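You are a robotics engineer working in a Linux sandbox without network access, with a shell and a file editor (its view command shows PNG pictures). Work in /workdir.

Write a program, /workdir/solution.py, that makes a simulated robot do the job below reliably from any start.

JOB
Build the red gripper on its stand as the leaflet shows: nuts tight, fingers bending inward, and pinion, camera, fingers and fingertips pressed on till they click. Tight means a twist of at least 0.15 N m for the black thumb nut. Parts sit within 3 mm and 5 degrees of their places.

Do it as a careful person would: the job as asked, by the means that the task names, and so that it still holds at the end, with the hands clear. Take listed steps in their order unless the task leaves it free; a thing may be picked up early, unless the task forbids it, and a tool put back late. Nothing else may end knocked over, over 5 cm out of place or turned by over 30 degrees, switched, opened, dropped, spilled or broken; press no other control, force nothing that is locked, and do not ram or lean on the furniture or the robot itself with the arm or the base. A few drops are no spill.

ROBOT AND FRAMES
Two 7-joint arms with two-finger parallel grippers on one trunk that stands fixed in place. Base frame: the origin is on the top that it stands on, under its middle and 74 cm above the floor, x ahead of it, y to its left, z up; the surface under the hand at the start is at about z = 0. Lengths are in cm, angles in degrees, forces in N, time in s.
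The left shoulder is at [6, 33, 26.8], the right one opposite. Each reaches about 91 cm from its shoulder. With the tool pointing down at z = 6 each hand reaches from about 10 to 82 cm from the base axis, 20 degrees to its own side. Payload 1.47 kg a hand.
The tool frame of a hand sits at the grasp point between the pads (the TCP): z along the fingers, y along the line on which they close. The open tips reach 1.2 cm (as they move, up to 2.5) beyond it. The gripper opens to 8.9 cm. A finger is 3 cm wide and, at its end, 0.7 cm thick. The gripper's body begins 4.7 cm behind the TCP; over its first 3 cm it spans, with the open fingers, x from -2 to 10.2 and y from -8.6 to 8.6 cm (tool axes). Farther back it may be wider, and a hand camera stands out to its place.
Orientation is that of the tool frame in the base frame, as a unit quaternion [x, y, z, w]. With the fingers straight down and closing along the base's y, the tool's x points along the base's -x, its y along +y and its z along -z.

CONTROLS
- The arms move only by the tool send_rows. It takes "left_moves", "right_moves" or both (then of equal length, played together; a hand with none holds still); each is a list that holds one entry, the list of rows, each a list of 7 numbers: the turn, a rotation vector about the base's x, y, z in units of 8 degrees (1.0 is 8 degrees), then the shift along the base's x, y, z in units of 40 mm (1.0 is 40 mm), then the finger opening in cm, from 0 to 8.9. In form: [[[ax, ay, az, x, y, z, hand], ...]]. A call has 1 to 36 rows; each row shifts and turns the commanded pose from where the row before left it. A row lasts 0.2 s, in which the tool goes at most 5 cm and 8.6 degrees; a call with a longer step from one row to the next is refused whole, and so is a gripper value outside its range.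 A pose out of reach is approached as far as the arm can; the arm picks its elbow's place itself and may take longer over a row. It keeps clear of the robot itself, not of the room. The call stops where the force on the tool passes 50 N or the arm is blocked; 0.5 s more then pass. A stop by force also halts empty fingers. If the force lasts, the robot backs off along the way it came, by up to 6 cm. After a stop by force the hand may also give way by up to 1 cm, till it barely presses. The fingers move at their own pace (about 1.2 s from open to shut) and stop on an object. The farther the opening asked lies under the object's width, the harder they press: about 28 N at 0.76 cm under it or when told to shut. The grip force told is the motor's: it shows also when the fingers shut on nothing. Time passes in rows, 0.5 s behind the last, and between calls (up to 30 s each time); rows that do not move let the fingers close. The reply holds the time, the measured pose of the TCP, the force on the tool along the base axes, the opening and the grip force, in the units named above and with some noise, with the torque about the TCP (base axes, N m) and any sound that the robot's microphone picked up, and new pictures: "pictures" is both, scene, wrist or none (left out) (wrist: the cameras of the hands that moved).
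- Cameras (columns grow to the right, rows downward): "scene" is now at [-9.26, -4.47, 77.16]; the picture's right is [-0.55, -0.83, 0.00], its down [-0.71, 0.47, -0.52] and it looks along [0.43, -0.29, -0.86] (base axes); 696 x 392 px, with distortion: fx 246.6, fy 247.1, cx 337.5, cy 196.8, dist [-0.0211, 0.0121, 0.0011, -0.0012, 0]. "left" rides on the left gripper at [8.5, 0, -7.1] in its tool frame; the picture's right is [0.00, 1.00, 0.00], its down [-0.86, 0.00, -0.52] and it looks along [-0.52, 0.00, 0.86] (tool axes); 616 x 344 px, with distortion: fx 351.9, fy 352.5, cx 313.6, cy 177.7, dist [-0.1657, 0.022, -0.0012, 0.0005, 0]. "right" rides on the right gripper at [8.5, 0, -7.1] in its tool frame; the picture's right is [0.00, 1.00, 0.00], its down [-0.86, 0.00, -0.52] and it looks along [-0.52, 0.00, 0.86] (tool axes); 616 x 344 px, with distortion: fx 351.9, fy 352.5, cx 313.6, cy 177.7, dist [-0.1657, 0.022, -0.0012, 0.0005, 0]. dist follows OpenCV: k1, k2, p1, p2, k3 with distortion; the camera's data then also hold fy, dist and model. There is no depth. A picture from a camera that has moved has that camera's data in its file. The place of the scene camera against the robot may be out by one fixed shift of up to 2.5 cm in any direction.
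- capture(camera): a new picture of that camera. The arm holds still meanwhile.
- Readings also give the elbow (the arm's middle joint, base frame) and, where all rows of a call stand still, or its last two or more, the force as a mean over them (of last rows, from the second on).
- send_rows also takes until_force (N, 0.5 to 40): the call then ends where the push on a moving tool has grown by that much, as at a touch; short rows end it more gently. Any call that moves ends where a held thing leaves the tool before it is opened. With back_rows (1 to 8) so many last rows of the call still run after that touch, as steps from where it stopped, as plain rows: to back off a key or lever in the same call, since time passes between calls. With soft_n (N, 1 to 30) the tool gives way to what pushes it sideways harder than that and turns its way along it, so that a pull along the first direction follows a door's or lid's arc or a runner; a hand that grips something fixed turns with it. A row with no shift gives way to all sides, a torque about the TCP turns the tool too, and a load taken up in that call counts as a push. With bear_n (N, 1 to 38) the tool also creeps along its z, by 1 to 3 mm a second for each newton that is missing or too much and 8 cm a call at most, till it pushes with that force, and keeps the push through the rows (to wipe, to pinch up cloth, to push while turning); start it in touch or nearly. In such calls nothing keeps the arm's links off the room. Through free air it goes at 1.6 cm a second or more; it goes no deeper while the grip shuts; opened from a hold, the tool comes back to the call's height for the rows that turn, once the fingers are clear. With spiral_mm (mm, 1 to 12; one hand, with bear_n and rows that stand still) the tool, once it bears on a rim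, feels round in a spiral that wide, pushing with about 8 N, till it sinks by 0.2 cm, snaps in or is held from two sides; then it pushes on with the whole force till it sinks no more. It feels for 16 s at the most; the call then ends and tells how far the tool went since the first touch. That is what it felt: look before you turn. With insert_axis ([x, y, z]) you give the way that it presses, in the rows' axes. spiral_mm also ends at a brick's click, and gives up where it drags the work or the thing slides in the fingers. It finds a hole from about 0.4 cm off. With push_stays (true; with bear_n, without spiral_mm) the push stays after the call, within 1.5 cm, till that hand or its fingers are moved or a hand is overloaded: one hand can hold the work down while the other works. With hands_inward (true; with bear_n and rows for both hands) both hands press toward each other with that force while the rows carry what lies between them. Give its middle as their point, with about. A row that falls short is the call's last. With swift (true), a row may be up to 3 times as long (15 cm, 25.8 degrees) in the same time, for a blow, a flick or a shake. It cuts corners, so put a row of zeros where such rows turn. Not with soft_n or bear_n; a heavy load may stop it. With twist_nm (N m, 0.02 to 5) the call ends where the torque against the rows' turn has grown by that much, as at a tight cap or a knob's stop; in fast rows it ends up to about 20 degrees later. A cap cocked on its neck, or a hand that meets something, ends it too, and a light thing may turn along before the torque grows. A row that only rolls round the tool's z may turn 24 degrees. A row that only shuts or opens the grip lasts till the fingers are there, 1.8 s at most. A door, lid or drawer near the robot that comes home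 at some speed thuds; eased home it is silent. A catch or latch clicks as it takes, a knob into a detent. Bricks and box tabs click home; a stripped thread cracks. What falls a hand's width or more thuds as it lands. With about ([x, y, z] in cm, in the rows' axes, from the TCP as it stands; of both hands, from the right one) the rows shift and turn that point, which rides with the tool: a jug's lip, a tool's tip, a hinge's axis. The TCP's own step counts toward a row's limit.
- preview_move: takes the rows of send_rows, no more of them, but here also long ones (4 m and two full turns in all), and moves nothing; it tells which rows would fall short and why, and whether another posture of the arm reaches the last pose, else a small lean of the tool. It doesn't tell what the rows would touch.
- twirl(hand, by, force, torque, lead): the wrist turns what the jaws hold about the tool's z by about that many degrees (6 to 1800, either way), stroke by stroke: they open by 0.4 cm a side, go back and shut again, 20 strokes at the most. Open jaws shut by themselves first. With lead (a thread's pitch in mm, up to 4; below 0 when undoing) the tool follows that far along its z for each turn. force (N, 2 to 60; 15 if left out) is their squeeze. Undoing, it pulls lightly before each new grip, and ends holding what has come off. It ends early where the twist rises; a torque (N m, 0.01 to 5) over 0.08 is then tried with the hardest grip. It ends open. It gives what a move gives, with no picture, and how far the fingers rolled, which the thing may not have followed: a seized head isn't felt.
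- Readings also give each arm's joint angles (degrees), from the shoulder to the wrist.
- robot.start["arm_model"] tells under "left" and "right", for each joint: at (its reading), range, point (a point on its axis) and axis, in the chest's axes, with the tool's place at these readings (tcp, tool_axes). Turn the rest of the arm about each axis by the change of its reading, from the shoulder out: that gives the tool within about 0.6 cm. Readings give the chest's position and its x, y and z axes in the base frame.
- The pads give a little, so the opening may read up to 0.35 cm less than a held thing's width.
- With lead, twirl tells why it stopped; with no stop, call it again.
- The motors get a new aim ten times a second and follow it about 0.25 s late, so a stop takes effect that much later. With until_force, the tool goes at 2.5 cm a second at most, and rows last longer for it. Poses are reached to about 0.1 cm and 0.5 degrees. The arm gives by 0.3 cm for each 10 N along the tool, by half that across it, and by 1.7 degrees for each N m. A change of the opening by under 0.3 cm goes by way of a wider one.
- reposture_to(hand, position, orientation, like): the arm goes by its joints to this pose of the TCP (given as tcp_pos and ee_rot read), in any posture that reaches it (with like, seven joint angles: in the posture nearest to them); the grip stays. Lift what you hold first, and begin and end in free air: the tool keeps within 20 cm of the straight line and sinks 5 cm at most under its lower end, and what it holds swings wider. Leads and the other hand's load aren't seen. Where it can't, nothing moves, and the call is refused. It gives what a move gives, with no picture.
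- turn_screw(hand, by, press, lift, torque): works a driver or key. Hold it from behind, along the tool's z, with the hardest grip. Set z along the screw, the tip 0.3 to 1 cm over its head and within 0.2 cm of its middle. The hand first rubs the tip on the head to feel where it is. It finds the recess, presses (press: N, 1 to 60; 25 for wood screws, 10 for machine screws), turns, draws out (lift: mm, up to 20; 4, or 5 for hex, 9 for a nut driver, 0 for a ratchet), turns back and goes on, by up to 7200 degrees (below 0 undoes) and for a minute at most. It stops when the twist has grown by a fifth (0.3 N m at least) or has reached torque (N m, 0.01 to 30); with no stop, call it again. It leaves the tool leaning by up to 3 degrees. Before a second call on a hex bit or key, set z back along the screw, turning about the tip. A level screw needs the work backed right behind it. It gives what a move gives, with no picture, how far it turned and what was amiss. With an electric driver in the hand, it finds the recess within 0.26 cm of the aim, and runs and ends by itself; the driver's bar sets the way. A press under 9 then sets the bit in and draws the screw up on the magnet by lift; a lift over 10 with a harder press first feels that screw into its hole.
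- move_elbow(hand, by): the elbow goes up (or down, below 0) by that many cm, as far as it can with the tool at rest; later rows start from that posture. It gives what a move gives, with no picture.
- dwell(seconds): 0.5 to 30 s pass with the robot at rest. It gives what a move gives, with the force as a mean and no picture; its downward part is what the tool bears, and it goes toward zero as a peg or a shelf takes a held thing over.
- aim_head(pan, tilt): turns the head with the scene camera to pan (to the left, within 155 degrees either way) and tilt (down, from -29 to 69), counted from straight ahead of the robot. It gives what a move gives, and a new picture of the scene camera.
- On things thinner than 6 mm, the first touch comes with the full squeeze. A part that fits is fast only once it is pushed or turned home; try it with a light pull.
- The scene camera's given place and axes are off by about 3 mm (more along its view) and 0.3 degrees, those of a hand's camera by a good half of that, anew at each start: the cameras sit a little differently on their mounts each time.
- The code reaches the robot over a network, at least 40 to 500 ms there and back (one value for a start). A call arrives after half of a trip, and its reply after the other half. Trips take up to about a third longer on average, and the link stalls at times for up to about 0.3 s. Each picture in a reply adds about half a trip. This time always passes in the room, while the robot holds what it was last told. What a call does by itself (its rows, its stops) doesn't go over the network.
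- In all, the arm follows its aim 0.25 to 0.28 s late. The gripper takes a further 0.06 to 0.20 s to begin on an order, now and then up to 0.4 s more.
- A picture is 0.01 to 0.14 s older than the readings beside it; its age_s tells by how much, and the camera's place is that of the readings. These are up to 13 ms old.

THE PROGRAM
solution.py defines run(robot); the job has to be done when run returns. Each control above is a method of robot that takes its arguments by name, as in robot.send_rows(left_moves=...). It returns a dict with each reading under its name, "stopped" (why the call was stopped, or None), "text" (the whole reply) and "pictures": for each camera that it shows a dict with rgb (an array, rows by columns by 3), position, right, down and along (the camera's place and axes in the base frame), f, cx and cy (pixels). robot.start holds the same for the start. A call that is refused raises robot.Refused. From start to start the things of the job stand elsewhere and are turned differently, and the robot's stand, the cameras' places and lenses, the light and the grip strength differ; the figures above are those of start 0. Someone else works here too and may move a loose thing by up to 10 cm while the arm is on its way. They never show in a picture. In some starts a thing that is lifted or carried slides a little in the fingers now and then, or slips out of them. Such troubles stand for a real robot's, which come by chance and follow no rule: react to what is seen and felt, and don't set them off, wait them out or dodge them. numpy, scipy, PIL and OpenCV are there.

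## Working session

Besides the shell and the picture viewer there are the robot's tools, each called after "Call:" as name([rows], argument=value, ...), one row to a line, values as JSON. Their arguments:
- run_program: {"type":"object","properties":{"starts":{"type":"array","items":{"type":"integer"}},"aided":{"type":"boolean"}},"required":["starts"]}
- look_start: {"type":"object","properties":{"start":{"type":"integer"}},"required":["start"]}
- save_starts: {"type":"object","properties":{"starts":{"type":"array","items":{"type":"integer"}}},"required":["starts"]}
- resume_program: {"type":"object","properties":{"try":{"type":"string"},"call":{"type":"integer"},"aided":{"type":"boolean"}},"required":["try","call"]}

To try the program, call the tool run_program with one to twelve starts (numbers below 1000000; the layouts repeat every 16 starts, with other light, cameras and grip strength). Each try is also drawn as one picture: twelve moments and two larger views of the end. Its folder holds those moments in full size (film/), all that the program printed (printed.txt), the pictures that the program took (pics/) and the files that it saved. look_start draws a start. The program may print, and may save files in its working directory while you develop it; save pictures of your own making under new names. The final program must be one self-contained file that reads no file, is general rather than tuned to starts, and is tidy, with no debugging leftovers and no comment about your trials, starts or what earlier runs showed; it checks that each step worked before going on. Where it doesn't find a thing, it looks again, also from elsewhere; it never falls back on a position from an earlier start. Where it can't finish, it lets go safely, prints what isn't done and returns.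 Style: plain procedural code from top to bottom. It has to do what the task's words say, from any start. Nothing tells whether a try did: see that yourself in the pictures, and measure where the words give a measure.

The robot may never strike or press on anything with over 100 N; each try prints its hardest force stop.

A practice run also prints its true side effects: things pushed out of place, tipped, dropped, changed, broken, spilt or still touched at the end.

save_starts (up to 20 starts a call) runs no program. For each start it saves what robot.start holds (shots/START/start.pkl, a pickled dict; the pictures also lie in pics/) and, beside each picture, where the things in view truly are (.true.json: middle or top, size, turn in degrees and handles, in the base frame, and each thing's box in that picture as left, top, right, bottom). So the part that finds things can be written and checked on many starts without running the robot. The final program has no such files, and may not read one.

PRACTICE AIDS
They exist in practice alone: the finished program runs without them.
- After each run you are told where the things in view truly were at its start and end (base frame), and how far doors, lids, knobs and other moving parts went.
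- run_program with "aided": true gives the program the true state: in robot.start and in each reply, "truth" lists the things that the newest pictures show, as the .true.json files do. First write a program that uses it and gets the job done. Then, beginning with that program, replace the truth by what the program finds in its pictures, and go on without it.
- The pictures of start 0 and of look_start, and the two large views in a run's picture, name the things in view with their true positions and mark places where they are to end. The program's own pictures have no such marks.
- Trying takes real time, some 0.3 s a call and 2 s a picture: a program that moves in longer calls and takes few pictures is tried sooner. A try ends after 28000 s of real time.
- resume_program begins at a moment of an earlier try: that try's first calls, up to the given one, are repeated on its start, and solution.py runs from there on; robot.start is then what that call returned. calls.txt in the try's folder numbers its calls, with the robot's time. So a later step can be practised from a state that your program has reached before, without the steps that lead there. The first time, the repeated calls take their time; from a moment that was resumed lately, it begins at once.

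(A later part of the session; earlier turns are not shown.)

```bash
cd /workdir && cat src/10_geom.py src/20_models.py src/45_move.py src/50_bench.py
```

```text
from itertools import product
from types import SimpleNamespace

import cv2
import numpy as np
from scipy.sparse.csgraph import dijkstra
from scipy.spatial import ConvexHull
from scipy.spatial.transform import Rotation


# ---------------------------------------------------------------- frames (4 x 4 matrices; cm and degrees)

def frame(x=0.0, y=0.0, z=0.0, yaw=0.0):
    c, s = np.cos(np.radians(yaw)), np.sin(np.radians(yaw))
    return np.array([[c, -s, 0, x], [s, c, 0, y], [0, 0, 1, z], [0, 0, 0, 1.0]])


def nudge(shift=(0, 0, 0), turn=(0, 0, 0)):
    pose = np.eye(4)
    pose[:3, :3] = cv2.Rodrigues(np.radians(np.array(turn, float)))[0]
    pose[:3, 3] = shift
    return pose


def inverse(pose):
    back = np.eye(4)
    back[:3, :3] = pose[:3, :3].T
    back[:3, 3] = -pose[:3, 3] @ pose[:3, :3]
    return back


def carry(pose, points):
    return np.asarray(points, float) @ pose[:3, :3].T + pose[:3, 3]


def turn_between(start, end):
    return Rotation.from_matrix(end[:3, :3] @ start[:3, :3].T).as_rotvec(degrees=True)


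def yaw_of(pose):
    return np.degrees(np.arctan2(pose[1, 0], pose[0, 0]))


def wrap(angle, period=360.0):
    return (angle + period / 2) % period - period / 2


def norm(vector):
    return np.linalg.norm(vector, axis=-1)


# ---------------------------------------------------------------- shapes made of convex solids

def rectangle(x0, x1, y0, y1):
    return np.array([[x0, y0], [x1, y0], [x1, y1], [x0, y1]], float)


def circle(radius, x=0.0, y=0.0, corners=28):
    angle = np.arange(corners) * 2 * np.pi / corners
    return np.c_[x + radius * np.cos(angle), y + radius * np.sin(angle)]


def loop(outline, z):
    return np.c_[outline, np.full(len(outline), z)]


def prism(outline, z0, z1, top=None):
    return np.array([loop(outline, z0), loop(outline if top is None else top, z1)])


def box(x0, x1, y0, y1, z0, z1):
    return prism(rectangle(x0, x1, y0, y1), z0, z1)


def faces(solid):
    planes = ConvexHull(solid.reshape(-1, 3)).equations
    return planes[np.unique(planes.round(4) + 0.0, axis=0, return_index=True)[1]]


def depth_in(planes, points):
    """How far each point lies outside the nearest solid (below 0: inside)."""
    return np.min([(points @ p[:, :3].T + p[:, 3]).max(-1) for p in planes], axis=0)


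def shape(solids, marks=(), spacing=0.15):
    """Solids, with sample points along their creases, along drawn marks and down their round sides."""
    planes = [faces(solid) for solid in solids]
    lines = []
    for low, high in solids:
        for ring in (low, high):
            lines += [(a, b, 0, None) for a, b in zip(ring, np.roll(ring, -1, 0))]
        sides = np.cross(np.roll(low, -1, 0) - low, high - low)
        for k in range(len(low)):
            lines.append((low[k], high[k], 0, None) if len(low) < 12 else (low[k], high[k], 2, sides[[k - 1, k]]))
    for ring in marks:
        lines += [(a, b, 1, None) for a, b in zip(ring, np.roll(ring, -1, 0))]
    points, ways, sorts, flanks, lengths = [], [], [], [], []
    for a, b, sort, flank in lines:
        count = max(1, int(round(norm(b - a) / spacing)))
        for k in range(count):
            points.append(a + (b - a) * (k + 0.5) / count)
            ways.append((b - a) / norm(b - a))
            sorts.append(sort)
            flanks.append(np.zeros((2, 3)) if flank is None else flank)
            lengths.append(norm(b - a) / count / spacing)
    points, ways, sorts, flanks, lengths = map(np.array, (points, ways, sorts, flanks, lengths))
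    across = np.cross(ways, [0.31, 0.43, 0.85])
    across /= norm(across)[:, None]
    angle = np.arange(16)[:, None, None] * np.pi / 8
    probes = points + 0.02 * (np.cos(angle) * across + np.sin(angle) * np.cross(ways, across))
    buried = (depth_in(planes, probes) < 0).sum(0)
    keep = np.where(sorts == 0, (buried != 8) & (buried < 15), buried < 12)
    return dict(solids=solids, planes=planes, points=points[keep], ways=ways[keep], round=sorts[keep] == 2,
                flanks=flanks[keep], weights=np.minimum(lengths[keep], 1.0),
                corners=np.vstack([solid.reshape(-1, 3) for solid in solids]))


def hidden(planes, points, eye, margin=-0.012):
    """Which points a solid hides from the eye."""
    blocked = np.zeros(len(points), bool)
    for p in planes:
        near = points @ p[:, :3].T + p[:, 3] - margin
        far = p[:, :3] @ eye + p[:, 3] - margin
        share = near / np.where(np.abs(near - far) < 1e-9, 1e-9, near - far)
        enter = np.where(near > 0, np.where(far > 0, 2.0, share), 0.0).max(1)
        leave = np.where((near <= 0) & (far > 0), share, 1.0).min(1)
        blocked |= enter < leave
    return blocked


def seen_edges(model, eye):
    sight = eye - model["points"]
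    facing = np.einsum("nkj,nj->nk", model["flanks"], sight) > 0
    index = np.flatnonzero(~model["round"] | (facing[:, 0] != facing[:, 1]))
    return index[~hidden(model["planes"], model["points"][index], eye)]


# ---------------------------------------------------------------- the kit, measured in cm

STUDS = [(-6.2, 3.1), (6.2, 3.1), (-6.2, -3.1), (6.2, -3.1)]
HOUSING_TOP, DECK_BOTTOM, DECK_FLOOR, COVER_BOTTOM, COVER_TOP, STUD_TOP = 3.77, 5.97, 6.57, 7.57, 8.37, 9.55


def eared_plate(z0, z1):
    ear = np.array([[4.6, -2.5], [5.7, -3.9], [6.6, -3.9], [7, -3.5], [7, 3.5], [6.6, 3.9], [5.7, 3.9], [4.6, 2.5]])
    return [box(-4.65, 4.65, -2.5, 2.5, z0, z1), prism(ear, z0, z1), prism(-ear, z0, z1)]


def ring(radius, z):
    return loop(circle(radius, corners=12), z)


def tube(radius, height, bore):
    return shape([prism(circle(radius), 0, height)], [loop(circle(bore, corners=12), z) for z in (0, height)])


STAND = shape(
    [box(-8.45, 8.45, -5.47, 5.47, 0, 0.72), prism(circle(3.13), 0.72, 1.37)] + eared_plate(2.0, HOUSING_TOP)
    + [prism(circle(0.24, x, y, 12), HOUSING_TOP, STUD_TOP) for x, y in STUDS]
    + [prism(circle(0.39, x, y, 12), 0.72, 1.04) for x in (-7.7, 7.7) for y in (-4.7, 4.7)],
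    [loop(rectangle(-3.07, 1.07, -1.17, 1.17), HOUSING_TOP), loop(rectangle(2.93, 4.27, -1.77, 1.77), HOUSING_TOP)],
    0.25)
LEAFLET = shape([prism(rectangle(-21.3, 21.3, 0, 19), 0, 27, rectangle(-21.3, 21.3, 14.5, 14.8))], spacing=1.0)
SHAPES = {
    "driver": shape([box(-0.58, 0.58, -1.68, 1.68, 0, 3.16)],
                    [loop(rectangle(-0.58, 0.58, -1.68, 1.68), z) for z in (0.47, 2.23)]),
    "servo": shape([box(-1.98, 1.98, -1.08, 1.08, 0, 3.36), prism(circle(0.3, 1, 0, 12), 3.36, 5.0)],
                   [loop(rectangle(-1.98, 1.98, -1.08, 1.08), z) for z in (0.66, 2.56)]),
    "sleeve": tube(0.69, 2.19, 0.33),
    "deck": shape(eared_plate(0, 0.6) + [prism(circle(0.73, x, y, 20), 0.6, 1.58) for x, y in STUDS]
                  + [prism(side * rectangle(-5.2, 5.2, 2.17, 2.5), 0.6, 1.56) for side in (1, -1)],
                  [loop(circle(0.3, x, y, 12), z) for x, y in STUDS for z in (0, 1.58)]
                  + [loop(circle(0.49, corners=16), z) for z in (0, 0.6)], 0.25),
    "pinion": tube(0.96, 0.86, 0.32),
    "slider": shape([box(-1.0, 0.9, -2.1, 0.8, 0, 0.86), box(0.85, 5.5, -2.1, -0.96, 0, 0.86),
                     box(-0.59, 0.59, -0.59, 0.59, 0.86, 3.02)]),
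    "cover": shape(eared_plate(0, 0.79) + [prism(circle(0.39, corners=16), 0.79, 1.43)],
                   [loop(circle(0.31, x, y, 12), z) for x, y in STUDS for z in (0, 0.79)]
                   + [loop(side * rectangle(2.35, 4.65, -0.7, 0.7), z) for side in (1, -1) for z in (0, 0.79)], 0.25),
    "nut": shape([prism(circle(0.56), 0, 0.81), prism(circle(1.0), 0.81, 1.96)],
                 [loop(circle(0.33, corners=12), z) for z in (0, 1.96)]),
    "camera": shape([prism(circle(1.07), 0, 1.32), prism(circle(1.07), 1.32, 1.53, circle(0.93))],
                    [loop(circle(0.57, corners=20), 1.53), loop(circle(0.38, corners=12), 1.53)]),
    "finger": shape([box(-1.08, 1.08, -1.08, 1.08, 0, 1.77),
                     prism(rectangle(-1.08, 0.96, -1.08, 1.08), 1.77, 4.37, rectangle(0.54, 1.67, -0.85, 0.85)),
                     box(0.72, 1.5, -0.68, 0.68, 4.37, 5.7)]),
    "fingertip": shape([box(-0.74, 0.74, -1.03, 1.03, 0, 1.98)]),
    "brass nut": shape([prism(circle(0.55), 0, 0.7), prism(circle(0.97), 0.7, 1.7)], [ring(0.3, 1.7)]),
    "stand": STAND,
}
SHAPES["driver"]["weights"][SHAPES["driver"]["points"][:, 2] > 2.4] *= 0.3
# What shows of a built part where the next one goes onto it, if that is but a little of it.
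GUIDES = {"servo": shape([prism(circle(0.31, 1, 0, 20), 4.0, 4.9, circle(0.22, 1, 0, 20))], spacing=0.05)}
COUNTS = {"driver": 1, "servo": 1, "sleeve": 4, "deck": 1, "pinion": 1, "slider": 2, "cover": 1, "nut": 4, "camera": 1,
          "finger": 2, "fingertip": 2}
ROUND = ("sleeve", "pinion", "nut", "camera", "brass nut")
TWO_WAY = ("driver", "deck", "cover", "fingertip")
REVERSIBLE = ("sleeve", "pinion")
CLICKING = ("pinion", "camera", "finger", "fingertip")
TINTS = {"driver": ("green", "grey"), "servo": ("purple", "dark"), "sleeve": ("grey",), "deck": ("grey",),
         "pinion": ("yellow",), "slider": ("yellow",), "cover": ("red",), "nut": ("dark",), "camera": ("grey",),
         "finger": ("red",), "fingertip": ("dark",), "brass nut": ("yellow",)}
# Two rings on a part's top, and the bounds of how much brighter the first is than the second.
CONTRASTS = {"nut": [(ring(0.62, 1.96), ring(0.08, 1.96), 0.12, 9), (ring(0.55, 1.96), ring(0.8, 1.96), -0.25, 0.25)],
             "camera": [(ring(0.47, 1.53), ring(0.85, 1.53), 0.55, 9), (ring(0.98, 1.45), ring(0.85, 1.53), -9, 0.08)],
             "sleeve": [(ring(0.5, 2.19), ring(0.08, 2.19), 0.2, 9), (ring(0.5, 2.19), ring(0.95, 2.19), -0.25, 0.9)],
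             "fingertip": [(ring(0.5, 1.98), ring(0.08, 1.98), -0.1, 0.1)]}
# ---------------------------------------------------------------- moving and looking

def order(w, name, **arguments):
    reply = getattr(w.robot, name)(**arguments)
    w.read.update(reply)
    w.heard += "".join(line for line in reply["text"].splitlines() if line.startswith("heard"))
    return reply


def offset_of(w, hand):
    """How far the tool's place as its camera tells it lies from its reading."""
    return np.median(w.offsets[hand], axis=0)


def tool(w, hand):
    pose = np.eye(4)
    pose[:3, :3] = Rotation.from_quat(w.read[hand + "_ee_rot"]).as_matrix()
    pose[:3, 3] = w.read[hand + "_tcp_pos"] + offset_of(w, hand)
    return pose


def joints(w, hand):
    return np.array(w.read[hand + "_joint angles"], float)


def opening_of(w, hand):
    return w.read[hand + "_gripper_width"]


def raised(pose, height):
    return frame(z=height) @ pose


def between(start, end, share):
    pose = nudge(turn=share * turn_between(start, end)) @ start
    pose[:3, 3] = start[:3, 3] + share * (end[:3, 3] - start[:3, 3])
    return pose


def play(w, hand, poses, **options):
    """Sends one row for each of these poses of the tool, and keeps track of the pose that the robot then aims at."""
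    legs = list(zip([w.aim[hand], *poses], poses))
    rows = np.array([[*turn_between(a, b) / 8, *(b[:3, 3] - a[:3, 3]) / 4, w.grip[hand]] for a, b in legs])
    reply = order(w, "send_rows", **{hand + "_moves": [rows.tolist()]}, **options)
    w.aim[hand] = tool(w, hand) if reply["stopped"] or "bear_n" in options else poses[-1]
    if "row's line" in (reply["stopped"] or ""):
        passed = [between(a, b, share) for a, b in legs for share in np.linspace(0, 1, 12)]
        w.aim[hand] = min(passed, key=lambda pose: norm(pose[:3, 3] - tool(w, hand)[:3, 3]))
    return reply


def eased(length, pace):
    """Shares of a way, for rows that go at most pace cm each and that ease in and out."""
    count = int(np.clip(np.ceil(length / pace * 1.6), 2, 30))
    return (1 - np.cos(np.linspace(0, np.pi, count + 1)[1:])) / 2


def glide(w, hand, goal, pace=2.0, **options):
    start = w.aim[hand]
    length = max(norm(goal[:3, 3] - start[:3, 3]), norm(turn_between(start, goal)) / 2.5)
    return play(w, hand, [between(start, goal, share) for share in eased(length, pace)], **options)


def set_grip(w, hand, opening):
    w.grip[hand] = float(np.clip(opening, 0, WIDE))
    return play(w, hand, [w.aim[hand]])


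def jump(w, hand, pose, angles):
    """One move by the joints; False if the robot refuses it or stops short."""
    try:
        reply = order(w, "reposture_to", hand=hand, position=list(map(float, pose[:3, 3] - offset_of(w, hand))),
                      orientation=list(map(float, Rotation.from_matrix(pose[:3, :3]).as_quat())),
                      like=list(map(float, angles)))
    except w.robot.Refused:
        return False
    w.aim[hand] = tool(w, hand) if reply["stopped"] else pose
    return not reply["stopped"]


def look(w, hand):
    view = make_view(order(w, "capture", camera=hand)["pictures"][hand], w.correction[hand])
    view.update(hand=hand, tool=view["told"] @ inverse(MOUNT),
                blockers=[(finger_solids(opening_of(w, hand)), inverse(MOUNT @ w.correction[hand]))])
    w.offsets[hand].append(view["tool"][:3, 3] - w.read[hand + "_tcp_pos"])
    return view


def overview(w, picture):
    """A picture of the head's camera, with the arms that stand in its way as balls."""
    arms = [[*arm_balls(w, hand, joints(w, hand))[1][0], [*carry(tool(w, hand), [2, 0, -7]), 11], [*SHOULDERS[hand], 27, 9]]
            for hand in OTHER]
    return dict(make_view(picture, np.eye(4)), arms=np.vstack(arms))
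# ---------------------------------------------------------------- the bench, the wall and the leaflets

def shades(rgb, blur):
    """Brightness and two colour differences, all as logarithms."""
    red, green, blue = np.moveaxis(np.log(cv2.GaussianBlur(rgb.astype(np.float32), (0, 0), blur) + 8), -1, 0)
    return np.dstack([(red + green + blue) / 3, blue - red, green - (red + blue) / 2])


def find_bench(w):
    """The bench's frame (y toward the wall) and its bounds, from the head's camera."""
    pictures = [w.robot.start["pictures"]["scene"]]
    pictures += [order(w, "aim_head", pan=pan, tilt=62)["pictures"]["scene"] for pan in (60, -60, 0)]
    w.overviews = [overview(w, picture) for picture in pictures]
    grid = np.dstack([*np.mgrid[-70:131, -140:141], np.zeros((201, 281))])
    front = (norm(grid - [15, 0, 0]) < 25) & (grid[..., 0] > 3)
    spots = [project(view, grid) for view in w.overviews]
    seen = [in_picture(view, at) & (carry(inverse(view["pose"]), grid)[..., 2] > 20) for view, at in zip(w.overviews, spots)]
    maps = [sample(shades(view["rgb"], 1.2), at) for view, at in zip(w.overviews, spots)]
    near = np.vstack([shade[front & inside] for shade, inside in zip(maps, seen)])
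    colour = np.median(near[near[:, 1] > np.percentile(near[:, 1], 55)], axis=0)
    w.bench_shade = {None: colour}
    votes = sum(inside * np.where((np.abs(shade - colour) < [0.55, 0.11, 0.05]).all(-1), 1, -0.6)
                for shade, inside in zip(maps, seen))
    top = cv2.morphologyEx(np.uint8(votes > 0), cv2.MORPH_OPEN, np.ones((3, 3), np.uint8))
    labels, stats = cv2.connectedComponentsWithStats(cv2.dilate(top, np.ones((5, 5), np.uint8)))[1:3]
    points = grid[(top > 0) & (stats[labels, cv2.CC_STAT_AREA] > 500)]
    points = points + np.random.default_rng(0).uniform(-0.5, 0.5, points.shape)
    yaws = np.arange(-170, -10, 0.5)
    rows = [np.histogram(points @ frame(yaw=yaw)[:3, 1], np.arange(-200, 200))[0] for yaw in yaws]
    w.bench = frame(yaw=yaws[(np.diff(rows) ** 2).sum(1).argmax()])
    w.bounds = np.percentile(carry(inverse(w.bench), points)[:, :2], [0.15, 99.85], axis=0)
    w.fixed.append(obstacle(box(-300, 300, w.bounds[1, 1] - 2, 400, -10, 300), w.bench))


def on_bench(w, points, margin=0.0):
    local = carry(inverse(w.bench), points)[..., :2]
    return ((local > w.bounds[0] + margin) & (local < w.bounds[1] - margin)).all(-1)


def clear_sight(w, view, points):
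    """Which of these points the view shows, not hidden by the fingers, the robot or the leaflets."""
    local = carry(inverse(view["pose"]), points)
    shown = in_picture(view, pixels(view, local), 12) & (local[:, 2] > 3) & (np.abs(local[:, :2]).max(1) < 1.3 * local[:, 2])
    for planes, pose in view["blockers"]:
        back = inverse(pose)
        shown[shown] = ~hidden(planes, carry(back, local[shown]), back[:3, 3], 0.5)
    shown[shown] = ~hidden([thing["planes"] for thing in w.fixed], points[shown], view["pose"][:3, 3], 0.5)
    return shown


def viewpoints(w, hand, height, turns):
    """Free poses from which the hand's camera looks steeply down, with the arm's angles."""
    poses = np.array([frame(*SHOULDERS[hand], height, bearing) @ frame(radius, 0, 0, 180 + turn) @ DOWN @ nudge(turn=(0, 18, 0))
                      for bearing in range(-150, 151, 15) for radius in (26, 36, 46, 56, 66) for turn in turns])
    poses = poses[on_bench(w, poses[:, :3, 3], -12)]
    angles, spare = postures(w, hand, poses)
    poses, angles = poses[spare > 4], angles[spare > 4]
    obstacles = surroundings(w)
    free = np.minimum(gaps(arm_balls(w, hand, angles)[1][:, 1:], obstacles), gaps(placed_balls(poses, hand_balls(WIDE)), obstacles)) > 2.5
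    return list(zip(poses[free], angles[free]))


def survey(w, height, cells, turns=(0, 80, -80), enough=12):
    """Looks down on these cells of the bench; yields each view."""
    for hand in OTHER:
        options = []
        blank = dict(make_view(w.robot.start["pictures"][hand], np.eye(4)), blockers=[(finger_solids(WIDE), inverse(MOUNT))])
        for pose, angles in viewpoints(w, hand, height, turns):
            eye = pose @ MOUNT
            steep = norm(cells[:, :2] - eye[:2, 3]) < 0.9 * eye[2, 3]
            steep[steep] = clear_sight(w, dict(blank, pose=eye), cells[steep])
            options.append((pose, angles, steep))
        yield hand, options


def sweep(w, height, cells, turns=(0, 80, -80), enough=8):
    options = dict(survey(w, height, cells, turns))
    wanted, hand = np.ones(len(cells), bool), w.busy or "left"
    own = {hand: (norm(cells[:, :2] - SHOULDERS[hand]) < norm(cells[:, :2] - SHOULDERS[OTHER[hand]]) + 10) for hand in OTHER}
    for hand, share in ((hand, own[hand]), (OTHER[hand], True), (hand, True)):
        while options[hand]:
            gains = np.array([(steep & wanted & share).sum() for pose, angles, steep in options[hand]])
            effort = np.array([np.abs((angles - joints(w, hand)) * [1, 1, 1, 1, 1, 1, 0.5]).max() for pose, angles, steep in options[hand]])
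            if gains.max() < enough:
                break
            pose, angles, steep = options[hand].pop((gains / (120 + effort) * (gains >= enough)).argmax())
            use_arm(w, hand)
            if travel(w, hand, pose, angles):
                wanted &= ~steep
                yield look(w, hand)


def bench_cells(w):
    cells = np.dstack([*np.mgrid[-70:100:3, -110:111:3], np.full((57, 74), 1.0)]).reshape(-1, 3)
    reach = np.min([norm(cells[:, :2] - shoulder) for shoulder in SHOULDERS.values()], axis=0)
    return cells[on_bench(w, cells, 1) & (reach < 76) & (depth_in([thing["planes"] for thing in w.fixed], cells) > 1)]
```

```bash
cd /workdir && cat src/40_kin.py src/47_travel.py src/30_edges.py
```

```text
# ---------------------------------------------------------------- the robot's body and the room for it

SHOULDERS = {"left": np.array([6.0, 33.0]), "right": np.array([6.0, -33.0])}
OTHER = {"left": "right", "right": "left"}
DOWN = np.diag([-1.0, 1.0, -1.0, 1.0])
MOUNT = nudge((8.5, 0, -7.1), (0, -31.07, 0)) @ frame(yaw=90)
WIDE = 8.9
# Ways to hold the arm, with their costs: elbow up; elbow to a side; wrist turned over, which reaches near the shoulder.
STYLES = [((0, 5, 0, 120, 0, 55, 180), 0), ((30, -15, -45, 160, -40, 35, 205), 4), ((20, -5, -35, 160, 150, -25, 0), 6),
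          ((-30, -15, 45, 160, 40, 35, 155), 7), ((-20, -5, 35, 160, -150, -25, 0), 9)]


def tip_reach(opening):
    """How far the fingertips stand out beyond the TCP; the fingers swing on 5.5 cm links."""
    return np.sqrt(5.5 ** 2 - (opening / 2 - 0.9) ** 2) - 2.98


def finger_solids(opening):
    y, tip = opening / 2, tip_reach(opening)
    return [faces(prism(side * outline, z0, z1)) for side in (1, -1) for outline, z0, z1 in (
        (rectangle(-1.6, 1.6, y, y + 0.7), tip - 4.1, tip), (rectangle(-0.9, 0.9, y, y + 1.25), tip - 4.1, tip - 0.9),
        (rectangle(-1.6, 1.6, y, y + 2.5), -7, tip - 3.7))]


def hand_balls(opening):
    """The hand as balls (x, y, z, radius) in the tool frame."""
    y, tip = opening / 2, tip_reach(opening)
    elbow = np.array([np.interp(opening, [0, 2, 5, WIDE], [4.4, 5.3, 6.5, 7.8]),
                      np.interp(opening, [0, 2, 5, WIDE], [-4.1, -4.4, -5.0, -6.7])])
    half = [(x, y + 0.32, tip - up, 0.32) for x in (-1.25, -0.62, 0, 0.62, 1.25) for up in (0.32, 0.9, 1.6, 2.4, 3.2)]
    half += [(x, y + 0.6, tip - up, 0.6) for x in (-0.35, 0.35) for up in (1.5, 2.3, 3.1)]
    half += [(x, y + 1.0, tip - 4.4, 0.85) for x in (-0.75, 0.75)]
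    half += [(0, *(elbow + share * ([y + 1.1, tip - 4.4] - elbow)), 0.95) for share in (0, 0.3, 0.6)]
    half += [(x, side, -6.0, 1.45) for x in (-0.9, 0.6, 2.2) for side in (0, 2, 4)]
    half += [(0.2, 1.8, z, 3.8) for z in (-8.5, -11.5, -14.5)]
    half = np.array(half)
    boom = [(9.4, 0, -8.3, 2.2), (7, 0, -10, 1.2), (5, 0, -11.2, 1.2), (-4.2, 0, -9, 2), (-4.2, 0, -11, 2)]
    return np.vstack([half, half * [1, -1, 1, 1], boom])


def trunk_solids():
    solids = [prism(circle(4.95, corners=16), 0, 5.7), prism(circle(2.8, corners=12), 5.7, 10),
              box(-8, 7.45, -2.75, 2.75, 9.5, 10.9), prism(circle(3.45, -8, 0, 12), 7, 10.9),
              prism(circle(1.8, -0.3, 0, 12), 10, 45, circle(1.9, -8.9, 0, 12)),
              prism(circle(2, -8.9, 0, 8), 45, 70, circle(4, -13, 0, 8)), box(-22, 0, -10, 10, 68, 95)]
    for x, y in SHOULDERS.values():
        solids += [prism(circle(6.5, x, y, 16), 0, 1.2), prism(circle(4.9, x, y, 16), 0, 30),
                   box(x - 10, x, y - 3, y + 3, 0, 7)]
    return solids


def obstacle(solid, pose=np.eye(4)):
    corners = carry(pose, solid.reshape(-1, 3))
    return dict(planes=faces(corners), low=corners.min(0), high=corners.max(0))


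def forward(w, hand, angles):
    """For rows of joint angles: the tool's poses, and a point on each joint's axis with that axis."""
    model = w.arm_model[hand]
    turns = np.radians(np.atleast_2d(angles) - model["at"])
    turned, shift = np.tile(np.eye(3), (len(turns), 1, 1)), np.tile(w.chest, (len(turns), 1))
    points, axes = [], []
    for point, axis, turn in zip(np.array(model["point"]), np.array(model["axis"]), turns.T):
        cross = np.cross(np.eye(3), axis / norm(axis))
        points.append(turned @ point + shift)
        axes.append(turned @ axis)
        turned = turned @ (np.eye(3) + np.sin(turn)[:, None, None] * cross
                           + (1 - np.cos(turn))[:, None, None] * (cross @ cross))
        shift = points[-1] - turned @ point
    poses = np.tile(np.eye(4), (len(turns), 1, 1))
    poses[:, :3, :3] = turned @ np.array(model["tool_axes"]).T
    poses[:, :3, 3] = turned @ model["tcp"] + shift
    return poses, np.stack(points, 1), np.stack(axes, 1)


def postures(w, hand, poses, style=STYLES[0][0], seed=None):
    """Joint angles for these tool poses, and how far each set keeps off the limits (below 0: out of reach)."""
    poses = np.array(poses).reshape(-1, 4, 4)
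    side = 1 if hand == "right" else -1
    if seed is None:
        out = poses[:, :2, 3] - 20 * poses[:, :2, 2] - SHOULDERS[hand]
        bearing = np.degrees(np.arctan2(out[:, 1], out[:, 0]))
        yaw = np.degrees(np.arctan2(-poses[:, 0, 1], poses[:, 1, 1]))
        angles = np.tile(np.array(style, float), (len(poses), 1))
        angles[:, 0] += side * bearing
        angles[:, 6] += side * (bearing - yaw)
    else:
        angles = np.array(seed, float) + np.zeros((len(poses), 7))
    error = np.ones((len(poses), 6))
    for _ in range(30):
        live = np.flatnonzero(norm(error) > 0.02)
        if not len(live):
            break
        now, points, axes = forward(w, hand, angles[live])
        turn = Rotation.from_matrix(poses[live, :3, :3] @ now[:, :3, :3].transpose(0, 2, 1)).as_rotvec()
        error[live] = np.c_[poses[live, :3, 3] - now[:, :3, 3], 20 * turn]
        slopes = np.concatenate([np.cross(axes, now[:, None, :3, 3] - points), 20 * axes], 2)
        slopes[:, 2] = 0
        step = np.degrees(slopes @ np.linalg.solve(slopes.transpose(0, 2, 1) @ slopes + np.eye(6), error[live, :, None]))
        angles[live] += step[..., 0] / np.maximum(1, np.abs(step).max(1) / 25)
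    if seed is None:
        angles[:, [0, 6]] = wrap(angles[:, [0, 6]])
    limits = np.array(w.arm_model[hand]["range"], float)
    limits[1, 0], limits[3, 0] = -80, 20
    spare = np.minimum(angles - limits[:, 0], limits[:, 1] - angles).min(1)
    return angles, np.where(norm(error) < 0.1, spare, -99.0)


def arm_balls(w, hand, angles):
    poses, points, axes = forward(w, hand, angles)
    shoulder, elbow, wrist, flange = points[:, 1], points[:, 3], points[:, 5], points[:, 6]
    crook = wrist - axes[:, 4] * ((wrist - elbow) * axes[:, 4]).sum(1, keepdims=True)
    balls = [(shoulder + share * (elbow - shoulder), 9.0) for share in (0.4, 0.7, 1)]
    balls += [(crook + share * (wrist - crook), 7.5) for share in (0, 0.25, 0.5, 0.75, 1)]
    balls += [(flange - back * poses[:, :3, 2], 5.0) for back in (3, 7, 11)]
    return poses, np.stack([np.c_[centre, np.full(len(centre), radius)] for centre, radius in balls], 1)


def gaps(balls, obstacles, cap=4.0):
    """For each row of balls, the least distance to the obstacles."""
    flat = balls.reshape(-1, 4)
    least = np.full(len(flat), cap)
    low, high = flat[:, :3] - flat[:, 3:] - cap, flat[:, :3] + flat[:, 3:] + cap
    lowest, highest = low.min(0), high.max(0)
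    for thing in obstacles:
        if (lowest < thing["high"]).all() and (highest > thing["low"]).all():
            near = np.flatnonzero(((low < thing["high"]) & (high > thing["low"])).all(1))
            outside = norm(np.maximum(0, np.maximum(thing["low"] - flat[near, :3], flat[near, :3] - thing["high"])))
            distance = np.maximum(depth_in([thing["planes"]], flat[near, :3]), np.where(outside > 0, outside, -9))
            least[near] = np.minimum(least[near], distance - flat[near, 3])
    return least.reshape(balls.shape[:-1]).min(-1)


def placed_balls(poses, balls):
    centres = np.einsum("nij,bj->nbi", poses[:, :3, :3], balls[:, :3]) + poses[:, None, :3, 3]
    return np.concatenate([centres, np.broadcast_to(balls[:, 3:], centres.shape[:2] + (1,))], 2)


def resting(w, hand):
    """The angles at which this arm waits while the other works."""
    return w.rest.get(hand, w.read[hand + "_joint angles"])


def room_for_arm(w, hand, angles, obstacles):
    """The least distance from the arm's links to the obstacles and the other arm, and from the hand to its upper arm."""
    poses, balls = arm_balls(w, hand, angles)
    other = arm_balls(w, OTHER[hand], resting(w, OTHER[hand]))[1][0]
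    between = norm(balls[:, :, None, :3] - other[:, :3]) - balls[:, :, None, 3] - other[:, 3]
    body, shoulder = placed_balls(poses, hand_balls(3)[hand_balls(3)[:, 3] > 1.9]), np.array([*SHOULDERS[hand], 26.8])
    upper, offsets = balls[:, 2:3, :3] - shoulder, body[..., :3] - shoulder
    along = np.clip((offsets * upper).sum(2) / (upper * upper).sum(2), 0, 1)
    folded = (norm(offsets - along[..., None] * upper) - body[..., 3]).min(1) - 7.8 - 2.5 * (np.atleast_2d(angles)[:, 2] > 15)
    return np.min([gaps(balls[:, 1:], obstacles), between.min((1, 2)), folded], axis=0)


def room_for_hand(w, hand, poses, balls, obstacles):
    """The least distance from these balls of the hand to the obstacles, the other arm, the columns and the bench."""
    placed = placed_balls(np.array(poses).reshape(-1, 4, 4), balls)
    pose, links = arm_balls(w, OTHER[hand], resting(w, OTHER[hand]))
    least = gaps(placed, obstacles)
    above, radii = np.maximum(0, placed[..., 2] - 28), placed[..., 3]
    zones = [((0, 0), np.where(radii > 0.7, 7.6, 6.3)), ((1.4, 0), np.minimum(5.85 + 0.1 * placed[..., 2], 6.7))]
    for shoulder, (shift, keep_off) in product(SHOULDERS.values(), zones):
        least = np.minimum(least, (np.hypot(norm(placed[..., :2] - shoulder - shift), above) - radii - keep_off).min(1))
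    big = placed[:, balls[:, 3] > 0.9]
    for ball in np.vstack([links[0], np.r_[carry(pose[0], [2, 0, -7]), 11.0]]):
        least = np.minimum(least, (norm(big[..., :3] - ball[:3]) - big[..., 3] - ball[3]).min(1))
    return np.minimum(least, (big[..., 2] - big[..., 3]).min(1))
# ---------------------------------------------------------------- finding a way for the arm

def surroundings(w, skip=None):
    return w.fixed + w.clutter + [part for thing in w.things if thing is not skip for part in thing["obstacles"]]


def load_balls(w, hand):
    """The hand at its present opening, with what it holds."""
    balls = hand_balls(opening_of(w, hand))
    if w.held and w.held["hand"] == hand:
        inside = SHAPES[w.held["kind"]]["points"][::6]
        balls = np.vstack([balls, np.c_[carry(w.held["in_hand"], inside), np.full(len(inside), 0.3)]])
    return balls


def room_at(w, hand, angles, balls, obstacles):
    poses = forward(w, hand, angles)[0]
    return np.minimum(room_for_arm(w, hand, angles, obstacles), room_for_hand(w, hand, poses, balls, obstacles))


def room_on_leg(w, hand, start, end, balls, obstacles):
    """The least room, up to 2 cm, while the joints turn straight from one posture to the other; tight ends don't count."""
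    angles = np.linspace(start, end, 3 + int(np.abs(end - start).max() / 2.5))
    room = room_at(w, hand, angles, balls, obstacles)
    places = forward(w, hand, angles)[0][:, :3, 3]
    needed = np.minimum(room[0] + 0.1 * norm(places - places[0]), room[-1] + 0.1 * norm(places - places[-1]))
    return room[room < needed - 0.4].min(initial=2.0) if places[:, 2].min() > places[[0, -1], 2].min() - 4 else 0.0


def way_points(w, hand, start, end):
    """Postures with the tool upright: above the start and the end, and at other bearings, with either's wrist roll."""
    ends, places, rolls = forward(w, hand, [start, end])[0], [], []
    for pose in ends:
        out = pose[:2, 3] - 20 * pose[:2, 2] - SHOULDERS[hand]
        places += [(*(SHOULDERS[hand] + out * min(max(norm(out), 27), radius) / norm(out)), max(height, pose[2, 3]))
                   for height, radius in ((16, 70), (23, 70), (32, 64), (22, 48), (23, 35), (36, 33), (28, 21), (58, 27))]
    for bearing, (height, radius) in product(range(-120, 121, 40), ((22, 46), (36, 33), (28, 21), (16, 25))):
        places.append((frame(*SHOULDERS[hand], height, bearing) @ frame(radius))[:3, 3])
    angles, spare = postures(w, hand, [frame(*place, 180) @ DOWN for place in places])
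    angles = angles[(spare > -50) & (angles[:, 3] > 20) & (angles[:, 3] < 178)]
    rolls = [np.clip(wrap(given[6] + given[4] * (abs(given[4]) > 60)), -170, 170) for given in (start, end)]
    return np.array([[*posture[:6], roll] for posture in angles for roll in rolls])


def leg_name(start, end):
    return tuple(np.round(np.r_[start, end] / 4))


def find_way(w, hand, end, verdicts):
    """Postures to pass through on the way to the end posture, or None; verdicts holds the room known of single legs."""
    start, balls, obstacles = joints(w, hand), load_balls(w, hand), surroundings(w)

    def room(a, b):
        if leg_name(a, b) not in verdicts:
            verdicts[leg_name(a, b)] = room_on_leg(w, hand, a, b, balls, obstacles)
        return verdicts[leg_name(a, b)]

    if room(start, end) == 2:
        return [end]
    nodes = way_points(w, hand, start, end)
    nodes = np.vstack([start, end, nodes[room_at(w, hand, nodes, balls, obstacles) > 1.5]])
    lengths, narrow = 40 + np.abs((nodes[:, None] - nodes) * [1, 1, 1, 1, 0.7, 0.7, 0.4]).max(2), set()
    for _ in range(400):
        before, way = dijkstra(lengths, indices=0, return_predecessors=True)[1], [1]
        if before[1] < 0:
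            break
        while way[0]:
            way.insert(0, before[way[0]])
        leg = next((leg for leg in zip(way, way[1:]) if leg not in narrow and room(*nodes[list(leg)]) < 2), None)
        if leg is None:
            return list(nodes[way[1:]])
        narrow.add(leg)
        lengths[leg] = lengths[leg] + 200 if room(*nodes[list(leg)]) > 1 else 0
    return None


def follow_leg(w, hand, start, end, pose, limit):
    """Turns the joints straight to the end posture, in pieces whose arcs stay within limit of their chords."""
    places = forward(w, hand, np.linspace(start, end, 9))[0][:, :3, 3]
    arc = norm(places - np.linspace(places[0], places[-1], 9)).max()
    if arc < limit and np.abs(end - start)[:6].max() < 100:
        if jump(w, hand, forward(w, hand, end)[0][0] if pose is None else pose, end):
            return True
        if w.read["stopped"] or arc < 3 or limit < 5:
            return False
        limit = 4.5
    middle = (start + end) / 2
    return follow_leg(w, hand, start, middle, None, limit) and follow_leg(w, hand, middle, end, pose, limit)


def step_out(w, hand):
    """A short straight move to where the arm has more room; False if there is none."""
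    shifts = [frame(yaw=yaw)[:3, :3] @ [out, 0, up] for yaw in range(0, 360, 45) for out, up in ((0, 4), (3, 3), (5, 0.5))]
    paths = np.array([[nudge(share * shift) @ w.aim[hand] for share in (0, 0.25, 0.5, 0.75, 1)] for shift in shifts])
    angles, spare = postures(w, hand, paths, seed=joints(w, hand))
    room = room_at(w, hand, angles, load_balls(w, hand), surroundings(w)).reshape(-1, 5)
    gain = np.where((spare.reshape(-1, 5)[:, 1:].min(1) > 1) & (room.min(1) > room[:, 0] - 0.2), room[:, -1] - room[:, 0], -9)
    return gain.max() > -0.2 and not glide(w, hand, paths[gain.argmax(), -1])["stopped"]


def travel(w, hand, pose, angles):
    """Takes the tool through free air to this pose, with the arm at these angles; tries other ways where one is refused."""
    verdicts, w.read["stopped"] = {}, None
    for attempt in range(6):
        way = find_way(w, hand, angles, verdicts)
        if way is None or attempt == 3:
            log("  no way", hand, joints(w, hand), angles, attempt)
            cramped = room_at(w, hand, joints(w, hand)[None], load_balls(w, hand), surroundings(w))[0] < 1.8
            if not ((cramped or way) and attempt < 4 and step_out(w, hand)):
                break
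            continue
        for start, end in zip([joints(w, hand)] + way, way):
            if not follow_leg(w, hand, start, end, pose if end is way[-1] else None, 8 if w.held else 14):
                verdicts[leg_name(start, end)] = verdicts[leg_name(joints(w, hand), end)] = 0.0
                break
        else:
            return True
        if w.read["stopped"]:
            return False
    w.shunned.append((hand, angles))
    return False


def park(w, hand):
    """Takes the arm as far from the middle of the bench as the room allows."""
    side = 1 if hand == "left" else -1
    poses = np.array([frame(*SHOULDERS[hand], height, side * bearing) @ frame(radius, 0, 0, 180) @ DOWN
                      for bearing in range(-60, 101, 10) for height, radius in ((36, 31), (36, 46), (56, 27), (56, 38))])
    angles, spare = postures(w, hand, poses)
    free = np.flatnonzero((spare > 3) & (room_at(w, hand, angles, hand_balls(WIDE), w.fixed) > 3.5))
    centres = np.concatenate([arm_balls(w, hand, angles)[1][:, 2:, :3], poses[:, None, :3, 3]], 1)
    merit = sum(norm(centres - probe).min(1) for probe in ([32, side * 15, 22], [12, 0, 45])) - 0.1 * poses[:, 2, 3]
    parked = any(travel(w, hand, poses[k], angles[k]) for k in sorted(free, key=lambda k: -merit[k])[:24:2])
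    w.rest[hand] = joints(w, hand)
    return parked


def use_arm(w, hand):
    """Gets the other arm out of the way."""
    if w.busy != hand:
        park(w, OTHER[hand])
    w.busy = hand
# ---------------------------------------------------------------- pictures and the fitting of shapes to their edges

def pixels(view, local):
    """Where points, given in the camera's own frame, fall in its picture."""
    depth = np.maximum(local[..., 2], 0.5)
    x, y = np.clip(local[..., 0] / depth, -1.7, 1.7), np.clip(local[..., 1] / depth, -1.7, 1.7)
    k1, k2, p1, p2, k3 = view["dist"]
    r2 = x * x + y * y
    gain = 1 + r2 * (k1 + r2 * (k2 + r2 * k3))
    u = x * gain + 2 * p1 * x * y + p2 * (r2 + 2 * x * x)
    v = y * gain + p1 * (r2 + 2 * y * y) + 2 * p2 * x * y
    return np.stack([u, v], -1) * view["focal"] + view["centre"]


def project(view, points):
    return pixels(view, carry(inverse(view["pose"]), points))


def on_level(view, spots, z):
    """The points at height z that these pixels show."""
    lens = np.array([[view["focal"][0], 0, view["centre"][0]], [0, view["focal"][1], view["centre"][1]], [0, 0, 1]])
    flat = cv2.undistortPointsIter(np.array(spots, float).reshape(-1, 1, 2), lens, view["dist"], None, None,
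                                   (cv2.TERM_CRITERIA_COUNT, 12, 0))[:, 0]
    rays = np.c_[flat, np.ones(len(flat))] @ view["pose"][:3, :3].T
    eye = view["pose"][:3, 3]
    return eye + rays * ((z - eye[2]) / np.minimum(rays[:, 2], -0.05))[:, None]


def sample(image, spots):
    spots = np.asarray(spots, np.float32)
    flat = spots.reshape(-1, spots.shape[-2], 2)
    values = cv2.remap(image, flat[..., 0], flat[..., 1], cv2.INTER_LINEAR, borderMode=cv2.BORDER_REPLICATE)
    return values.reshape(spots.shape[:-1] + image.shape[2:])


def in_picture(view, spots, border=3):
    height, width = view["rgb"].shape[:2]
    return (spots >= border).all(-1) & (spots <= [width - 1 - border, height - 1 - border]).all(-1)


def make_view(picture, correction):
    pose = np.eye(4)
    pose[:3, :3] = Rotation.from_matrix(np.array([picture["right"], picture["down"], picture["along"]]).T).as_matrix()
    pose[:3, 3] = picture["position"]
    rgb = np.array(picture["rgb"], np.uint8)
    tone = cv2.GaussianBlur(np.sqrt(rgb.astype(np.float32) + 10), (0, 0), 0.6)
    return dict(rgb=rgb, tone=tone, told=pose, pose=pose @ correction, dist=np.array(picture["dist"], float),
                focal=np.array([picture["f"], picture.get("fy", picture["f"])]),
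                centre=np.array([picture["cx"], picture["cy"]]), blockers=[])


def edge_points(view, model, local, blockers=()):
    """The model's edge samples that the camera can see when the model lies at local in the camera's frame."""
    index = seen_edges(model, inverse(local)[:3, 3])
    points = carry(local, model["points"][index])
    keep = in_picture(view, pixels(view, points)) & (points[:, 2] > 3)
    for planes, pose in list(view["blockers"]) + [(p, inverse(view["pose"]) @ w) for p, w in blockers]:
        back = inverse(pose)
        keep &= ~hidden(planes, carry(back, points), back[:3, 3], 0.06)
    return index[keep]


def match_edges(view, model, local, index, reach):
    """For each edge sample: its pixel, its normal, the offset to the picture's edge and that edge's clearness."""
    spots = pixels(view, carry(local, model["points"][index]))
    along = pixels(view, carry(local, model["points"][index] + 0.02 * model["ways"][index])) - spots
    along /= np.maximum(norm(along), 1e-6)[:, None]
    normal = np.c_[-along[:, 1], along[:, 0]]
    steps = np.arange(-2 * np.ceil(reach) - 2, 2 * np.ceil(reach) + 3) / 2
    line = spots[:, None] + steps[:, None] * normal[:, None]
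    profile = sum(sample(view["tone"], line + side * along[:, None]) for side in (-1, 0, 1)) / 3
    slope = norm(profile[:, 2:] - profile[:, :-2])
    before, middle, after = slope[:, :-2], slope[:, 1:-1], slope[:, 2:]
    offsets = steps[2:-2] + 0.25 * (before - after) / np.minimum(before - 2 * middle + after, -1e-6)
    clear = middle ** 2 / (middle ** 2 + 0.3 ** 2) * ((middle >= before) & (middle > after))
    best = (clear * middle ** 0.3 * np.exp(-0.5 * (steps[2:-2] / (0.6 * reach)) ** 2)).argmax(1)
    rows = np.arange(len(index))
    return spots, normal, np.clip(offsets[rows, best], -reach - 1, reach + 1), clear[rows, best]


def fit(scenes, place, guess, spread, reaches=(5, 3, 2, 1.5, 1.5)):
    """Adjusts the numbers in guess until the edges of the models lie on those in the pictures.

    scenes lists (view, model, blockers); place(numbers, k) gives the model's pose in the k-th camera's frame.
    Returns the numbers and the share of the model's edges that the pictures bear out."""
    numbers, spread = np.array(guess, float), np.array(spread, float)
    support, shown = 0.0, {}
    for stage, reach in enumerate(reaches):
        blocks, misses, weights, lengths = [], [], [], []
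        for k, (view, model, blockers) in enumerate(scenes):
            local = place(numbers, k)
            if stage % 2 == 0:
                shown[k] = edge_points(view, model, local, blockers)
            index = shown[k]
            if len(index) < 4:
                continue
            spots, normal, offset, clear = match_edges(view, model, local, index, reach)
            moved = [pixels(view, carry(place(numbers + 1e-3 * unit, k), model["points"][index]))
                     for unit in np.eye(len(numbers))]
            blocks.append(np.einsum("pnj,nj->np", np.array(moved) - spots, normal) * 1e3)
            misses.append(offset)
            weights.append(clear * model["weights"][index])
            lengths.append(model["weights"][index])
        if not blocks:
            return numbers, 0.0
        slopes, misses, weights = np.vstack(blocks), np.concatenate(misses), np.concatenate(weights)
        step = np.zeros(len(numbers))
        for scale in (reach, 0.5 * reach, 0.35 * reach):
            trust = weights / (1 + ((misses - slopes @ step) / scale) ** 2) ** 2
            step = np.linalg.solve(slopes.T @ (slopes * trust[:, None]) + np.diag(spread ** -2),
                                   slopes.T @ (misses * trust) + (guess - numbers) / spread ** 2)
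        numbers += step
        support = (weights * np.exp(-0.5 * ((misses - slopes @ step) / 0.7) ** 2)).sum() / np.concatenate(lengths).sum()
    return numbers, support


def fit_standing(views, model, pose, blockers=(), spread=(1, 1, 20), reaches=(5, 3, 2, 1.5, 1.5)):
    """Fits the place and yaw of a thing that stands level."""
    backs = [inverse(view["pose"]) for view in views]
    moved = lambda n: frame(*(pose[:2, 3] + n[:2]), 0, n[2]) @ frame(*-pose[:2, 3]) @ pose
    numbers, support = fit([(view, model, blockers) for view in views], lambda n, k: backs[k] @ moved(n),
                           np.zeros(3), spread, reaches)
    return moved(numbers), support
```

```bash
cd /workdir && cat dev/lg.sh; dev/lg.sh 022_start31 11 15 120
```

```text
#!/bin/bash
# lg.sh run from to [max]
awk "/STEP $2 /{p=1} /STEP $3 /{p=0} p" /workdir/runs/$1/log.txt | grep -v "  stand \|settled\|  off \|  load \|  grip \|STOP send_rows stopped in row 2" | sed -E 's/\((left|right) joints allow[^]]*\]//; s/stopped in row 2.*//; s/\{.stopped.*//; s/the (left|right) tool went since the first touch/went/' | cut -c1-170 | head -${4:-60}
547 #260 === STEP 11 nut cpu 43.368
547 #260 fetch nut left [  8.538 -10.14 ] 0.000 1.237 (0 0 0 0 0) [ 87  14   0 137   0  29  57] True 8.737 2.335
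552 #263   seen (([  8.489 -10.109] 0.762 0.814 0.000))
559 #265   down False [-0.007  0.058 -0.061]
563 #268 bring [35.869 18.345 15.525] [ 26 -17   0 154   0  43  41] 1.271 0.931
570 #273   sink 4 [0.037 0.    1.087] (-0.300 -0.100 0.600) (0.000 0.020 -0.020) True 
572 #274   spiral [ 0.017 -0.02   0.397]   went: [-0.07, 0.02, -0.66] 
634 #275   twirl [35.842 18.367 11.671] ((fingers rolled: 1140.0 strokes: 7) 
694 #276   twirl [35.842 18.317 11.421] ((fingers rolled: 900.0 strokes: 6) 
729 #277 STOP twirl the twist at the wrist rose to the torque asked for
729 #277   twirl [35.932 18.317 11.301] ((fingers rolled: 133.0 strokes: 4 stopped: the twist at the wrist rose to the torque asked for) 
732 #280   built nut [ 0.005  0.022 -0.     0.   ] 0.647
732 #280   fastened True True
732 #280 === STEP 12 nut cpu 44.745
732 #280 fetch nut right [27.457 32.09 ] 0.000 1.130 (0 0 0 0 0) [72 57  0 63  0 60 13] True 9.351 4.000
743 #286   seen (([27.408 32.007] 0.855 0.777 0.000))
748 #287   down False [0.098 0.077 0.094]
752 #290 bring [27.17   9.478 16.366] [ 64   9   0 125   0  46 124] 2.789 1.040
760 #295   sink 4 [-0.052  0.038  0.471] (-0.700 0.000 0.900) (-0.010 0.010 0.000) True 
829 #296   twirl [26.965  9.556 12.042] ((fingers rolled: 1110.0 strokes: 7) 
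889 #297   twirl [26.945  9.526 11.802] ((fingers rolled: 900.0 strokes: 6) 
916 #298 STOP twirl it turns too hard, or the strokes slip, at about 0.21 N m
916 #298   twirl [26.945  9.546 11.742] ((fingers rolled: 140.0 strokes: 3 stopped: it turns too hard, or the strokes slip, at about 0.21 N m) 
918 #301   built nut [ 0.013  0.003 -0.    -0.   ] 0.610
918 #301   fastened False True
918 #301 === STEP 13 nut cpu 46.174
918 #301 fetch nut left [31.39   9.228] 0.000 1.068 (0 0 0 0 0.700) [ 43   0   0 154   0  26  26] True 12.886 0.120
933 #306   seen (([31.387  9.173] 0.700 0.663 0.000))
939 #307   down False [0.045 0.024 0.023]
944 #310 bring [31.446 22.725 17.039] [ 22 -31   0 164   0  48  82] 1.288 1.253
951 #315   sink 4 [0.128 0.026 1.221] (0.200 0.200 0.500) (0.010 0.010 0.010) True 
954 #316   spiral [-0.022  0.016  0.331]   went: [-0.21, 0.01, -0.79] 
1016 #317   twirl [31.473 22.737 12.47 ] ((fingers rolled: 1190.0 strokes: 7) 
1076 #318   twirl [31.473 22.677 12.22 ] ((fingers rolled: 900.0 strokes: 6) 
1142 #319   twirl [31.563 22.707 12.03 ] ((fingers rolled: 420.0 strokes: 8) 
1211 #320   twirl [31.573 22.737 12.01 ] ((fingers rolled: 377.0 strokes: 8) 
1254 #321 STOP twirl the twist at the wrist rose to the torque asked for
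1254 #321   twirl [31.453 22.627 11.95 ] ((fingers rolled: 147.0 strokes: 6 stopped: the twist at the wrist rose to the torque asked for) 
1258 #324   built nut [-0.024 -0.003 -0.    -0.   ] 0.692
1258 #324   fastened True True
1258 #324 === STEP 14 nut cpu 50.230
1258 #324 fetch nut right [-6.821 -5.914] 0.000 1.166 (0 0 -15 0 0) [113 -10   0 169 -47  13 -95] False 25.514 0.709
1267 #327   no way right [ 20 -21   0  79   0 122   0] [ 125  -36    0  170  -19   38 -114] 0
1267 #327 fetch nut right [-6.821 -5.914] 0.000 1.166 (0 0 -30 0 0) [126  -8   0 166 -71  29 -46] False 28.028 1.284
1272 #328   no way right [ 20 -21   0  79   0 122   0] [138 -26   0 169 -47  43 -63] 0
1272 #328 fetch nut left [-6.821 -5.914] 0.000 1.166 (0 0 -30 0 0) [ 61  37  45 114 -12  67  36] False 28.033 1.625
1286 #333 REFUSED reposture_to it found no way there; nothing moved
1288 #334 REFUSED reposture_to it found no way there; nothing moved
1288 #333   no way left [ 70 -11  23 127  -4  82  34] [ 62  34  45 105  -9  78  34] 1
1288 #333 fetch nut right [-6.821 -5.914] 0.000 1.166 (0 0 -15 -0.450 0) [  77  -14   45  171  -12    9 -119] False 29.378 0.362
1306 #340   seen (([-6.973 -5.981] 0.809 0.776 0.000))
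1306 #340 fetch nut right [-6.973 -5.981] 0.000 1.180 (0 0 30 0 0) [-168   11  -35  166   88  -23   -8] False 27.039 0.829
1309 #341   no way right [  89  -50   42  168   28   46 -148] [-164   -6  -35  160  119  -39  -42] 0
1309 #341 fetch nut right [-6.973 -5.981] 0.000 1.180 (0 0 -15 0 0) [113 -10   0 170 -47  12 -99] False 28.047 0.723
1315 #343   seen (([-6.961 -5.952] 0.808 0.743 0.000))
1320 #344   down False [0.061 0.126 0.113]
1325 #347 set down nut [24. -4.  0.] 0.000 [ 52   3   0 150  24  36  46] -2.509 -14.930
1344 #353 fetch nut right [24. -4.] 0.000 1.300 (0 0 0 0 0) [ 58   0   0 156   0  24  58] True 7.117 4.000
1347 #356   seen (([24.087 -4.081] 0.825 0.835 0.000))
1353 #358   down False [ 0.01   0.028 -0.051]
1357 #361 bring [22.67  13.989 16.229] [ 70  13   0 120   0  47 -94] 3.667 0.908
1368 #367   sink 4 [-0.006  0.013  0.468] (0.100 -0.300 0.000) (-0.010 -0.040 -0.010) True 
1431 #368   twirl [22.566 13.926 11.874] ((fingers rolled: 1160.0 strokes: 7) 
1512 #369   twirl [22.556 13.976 11.524] ((fingers rolled: 1076.0 strokes: 8) 
1557 #370 STOP twirl the twist at the wrist rose to the torque asked for
1557 #370   twirl [22.586 13.936 11.494] ((fingers rolled: 238.0 strokes: 5 stopped: the twist at the wrist rose to the torque asked for) 
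1560 #373   built nut [ 0.01  -0.022  0.    -0.   ] 0.708
1560 #373   fastened True True
```

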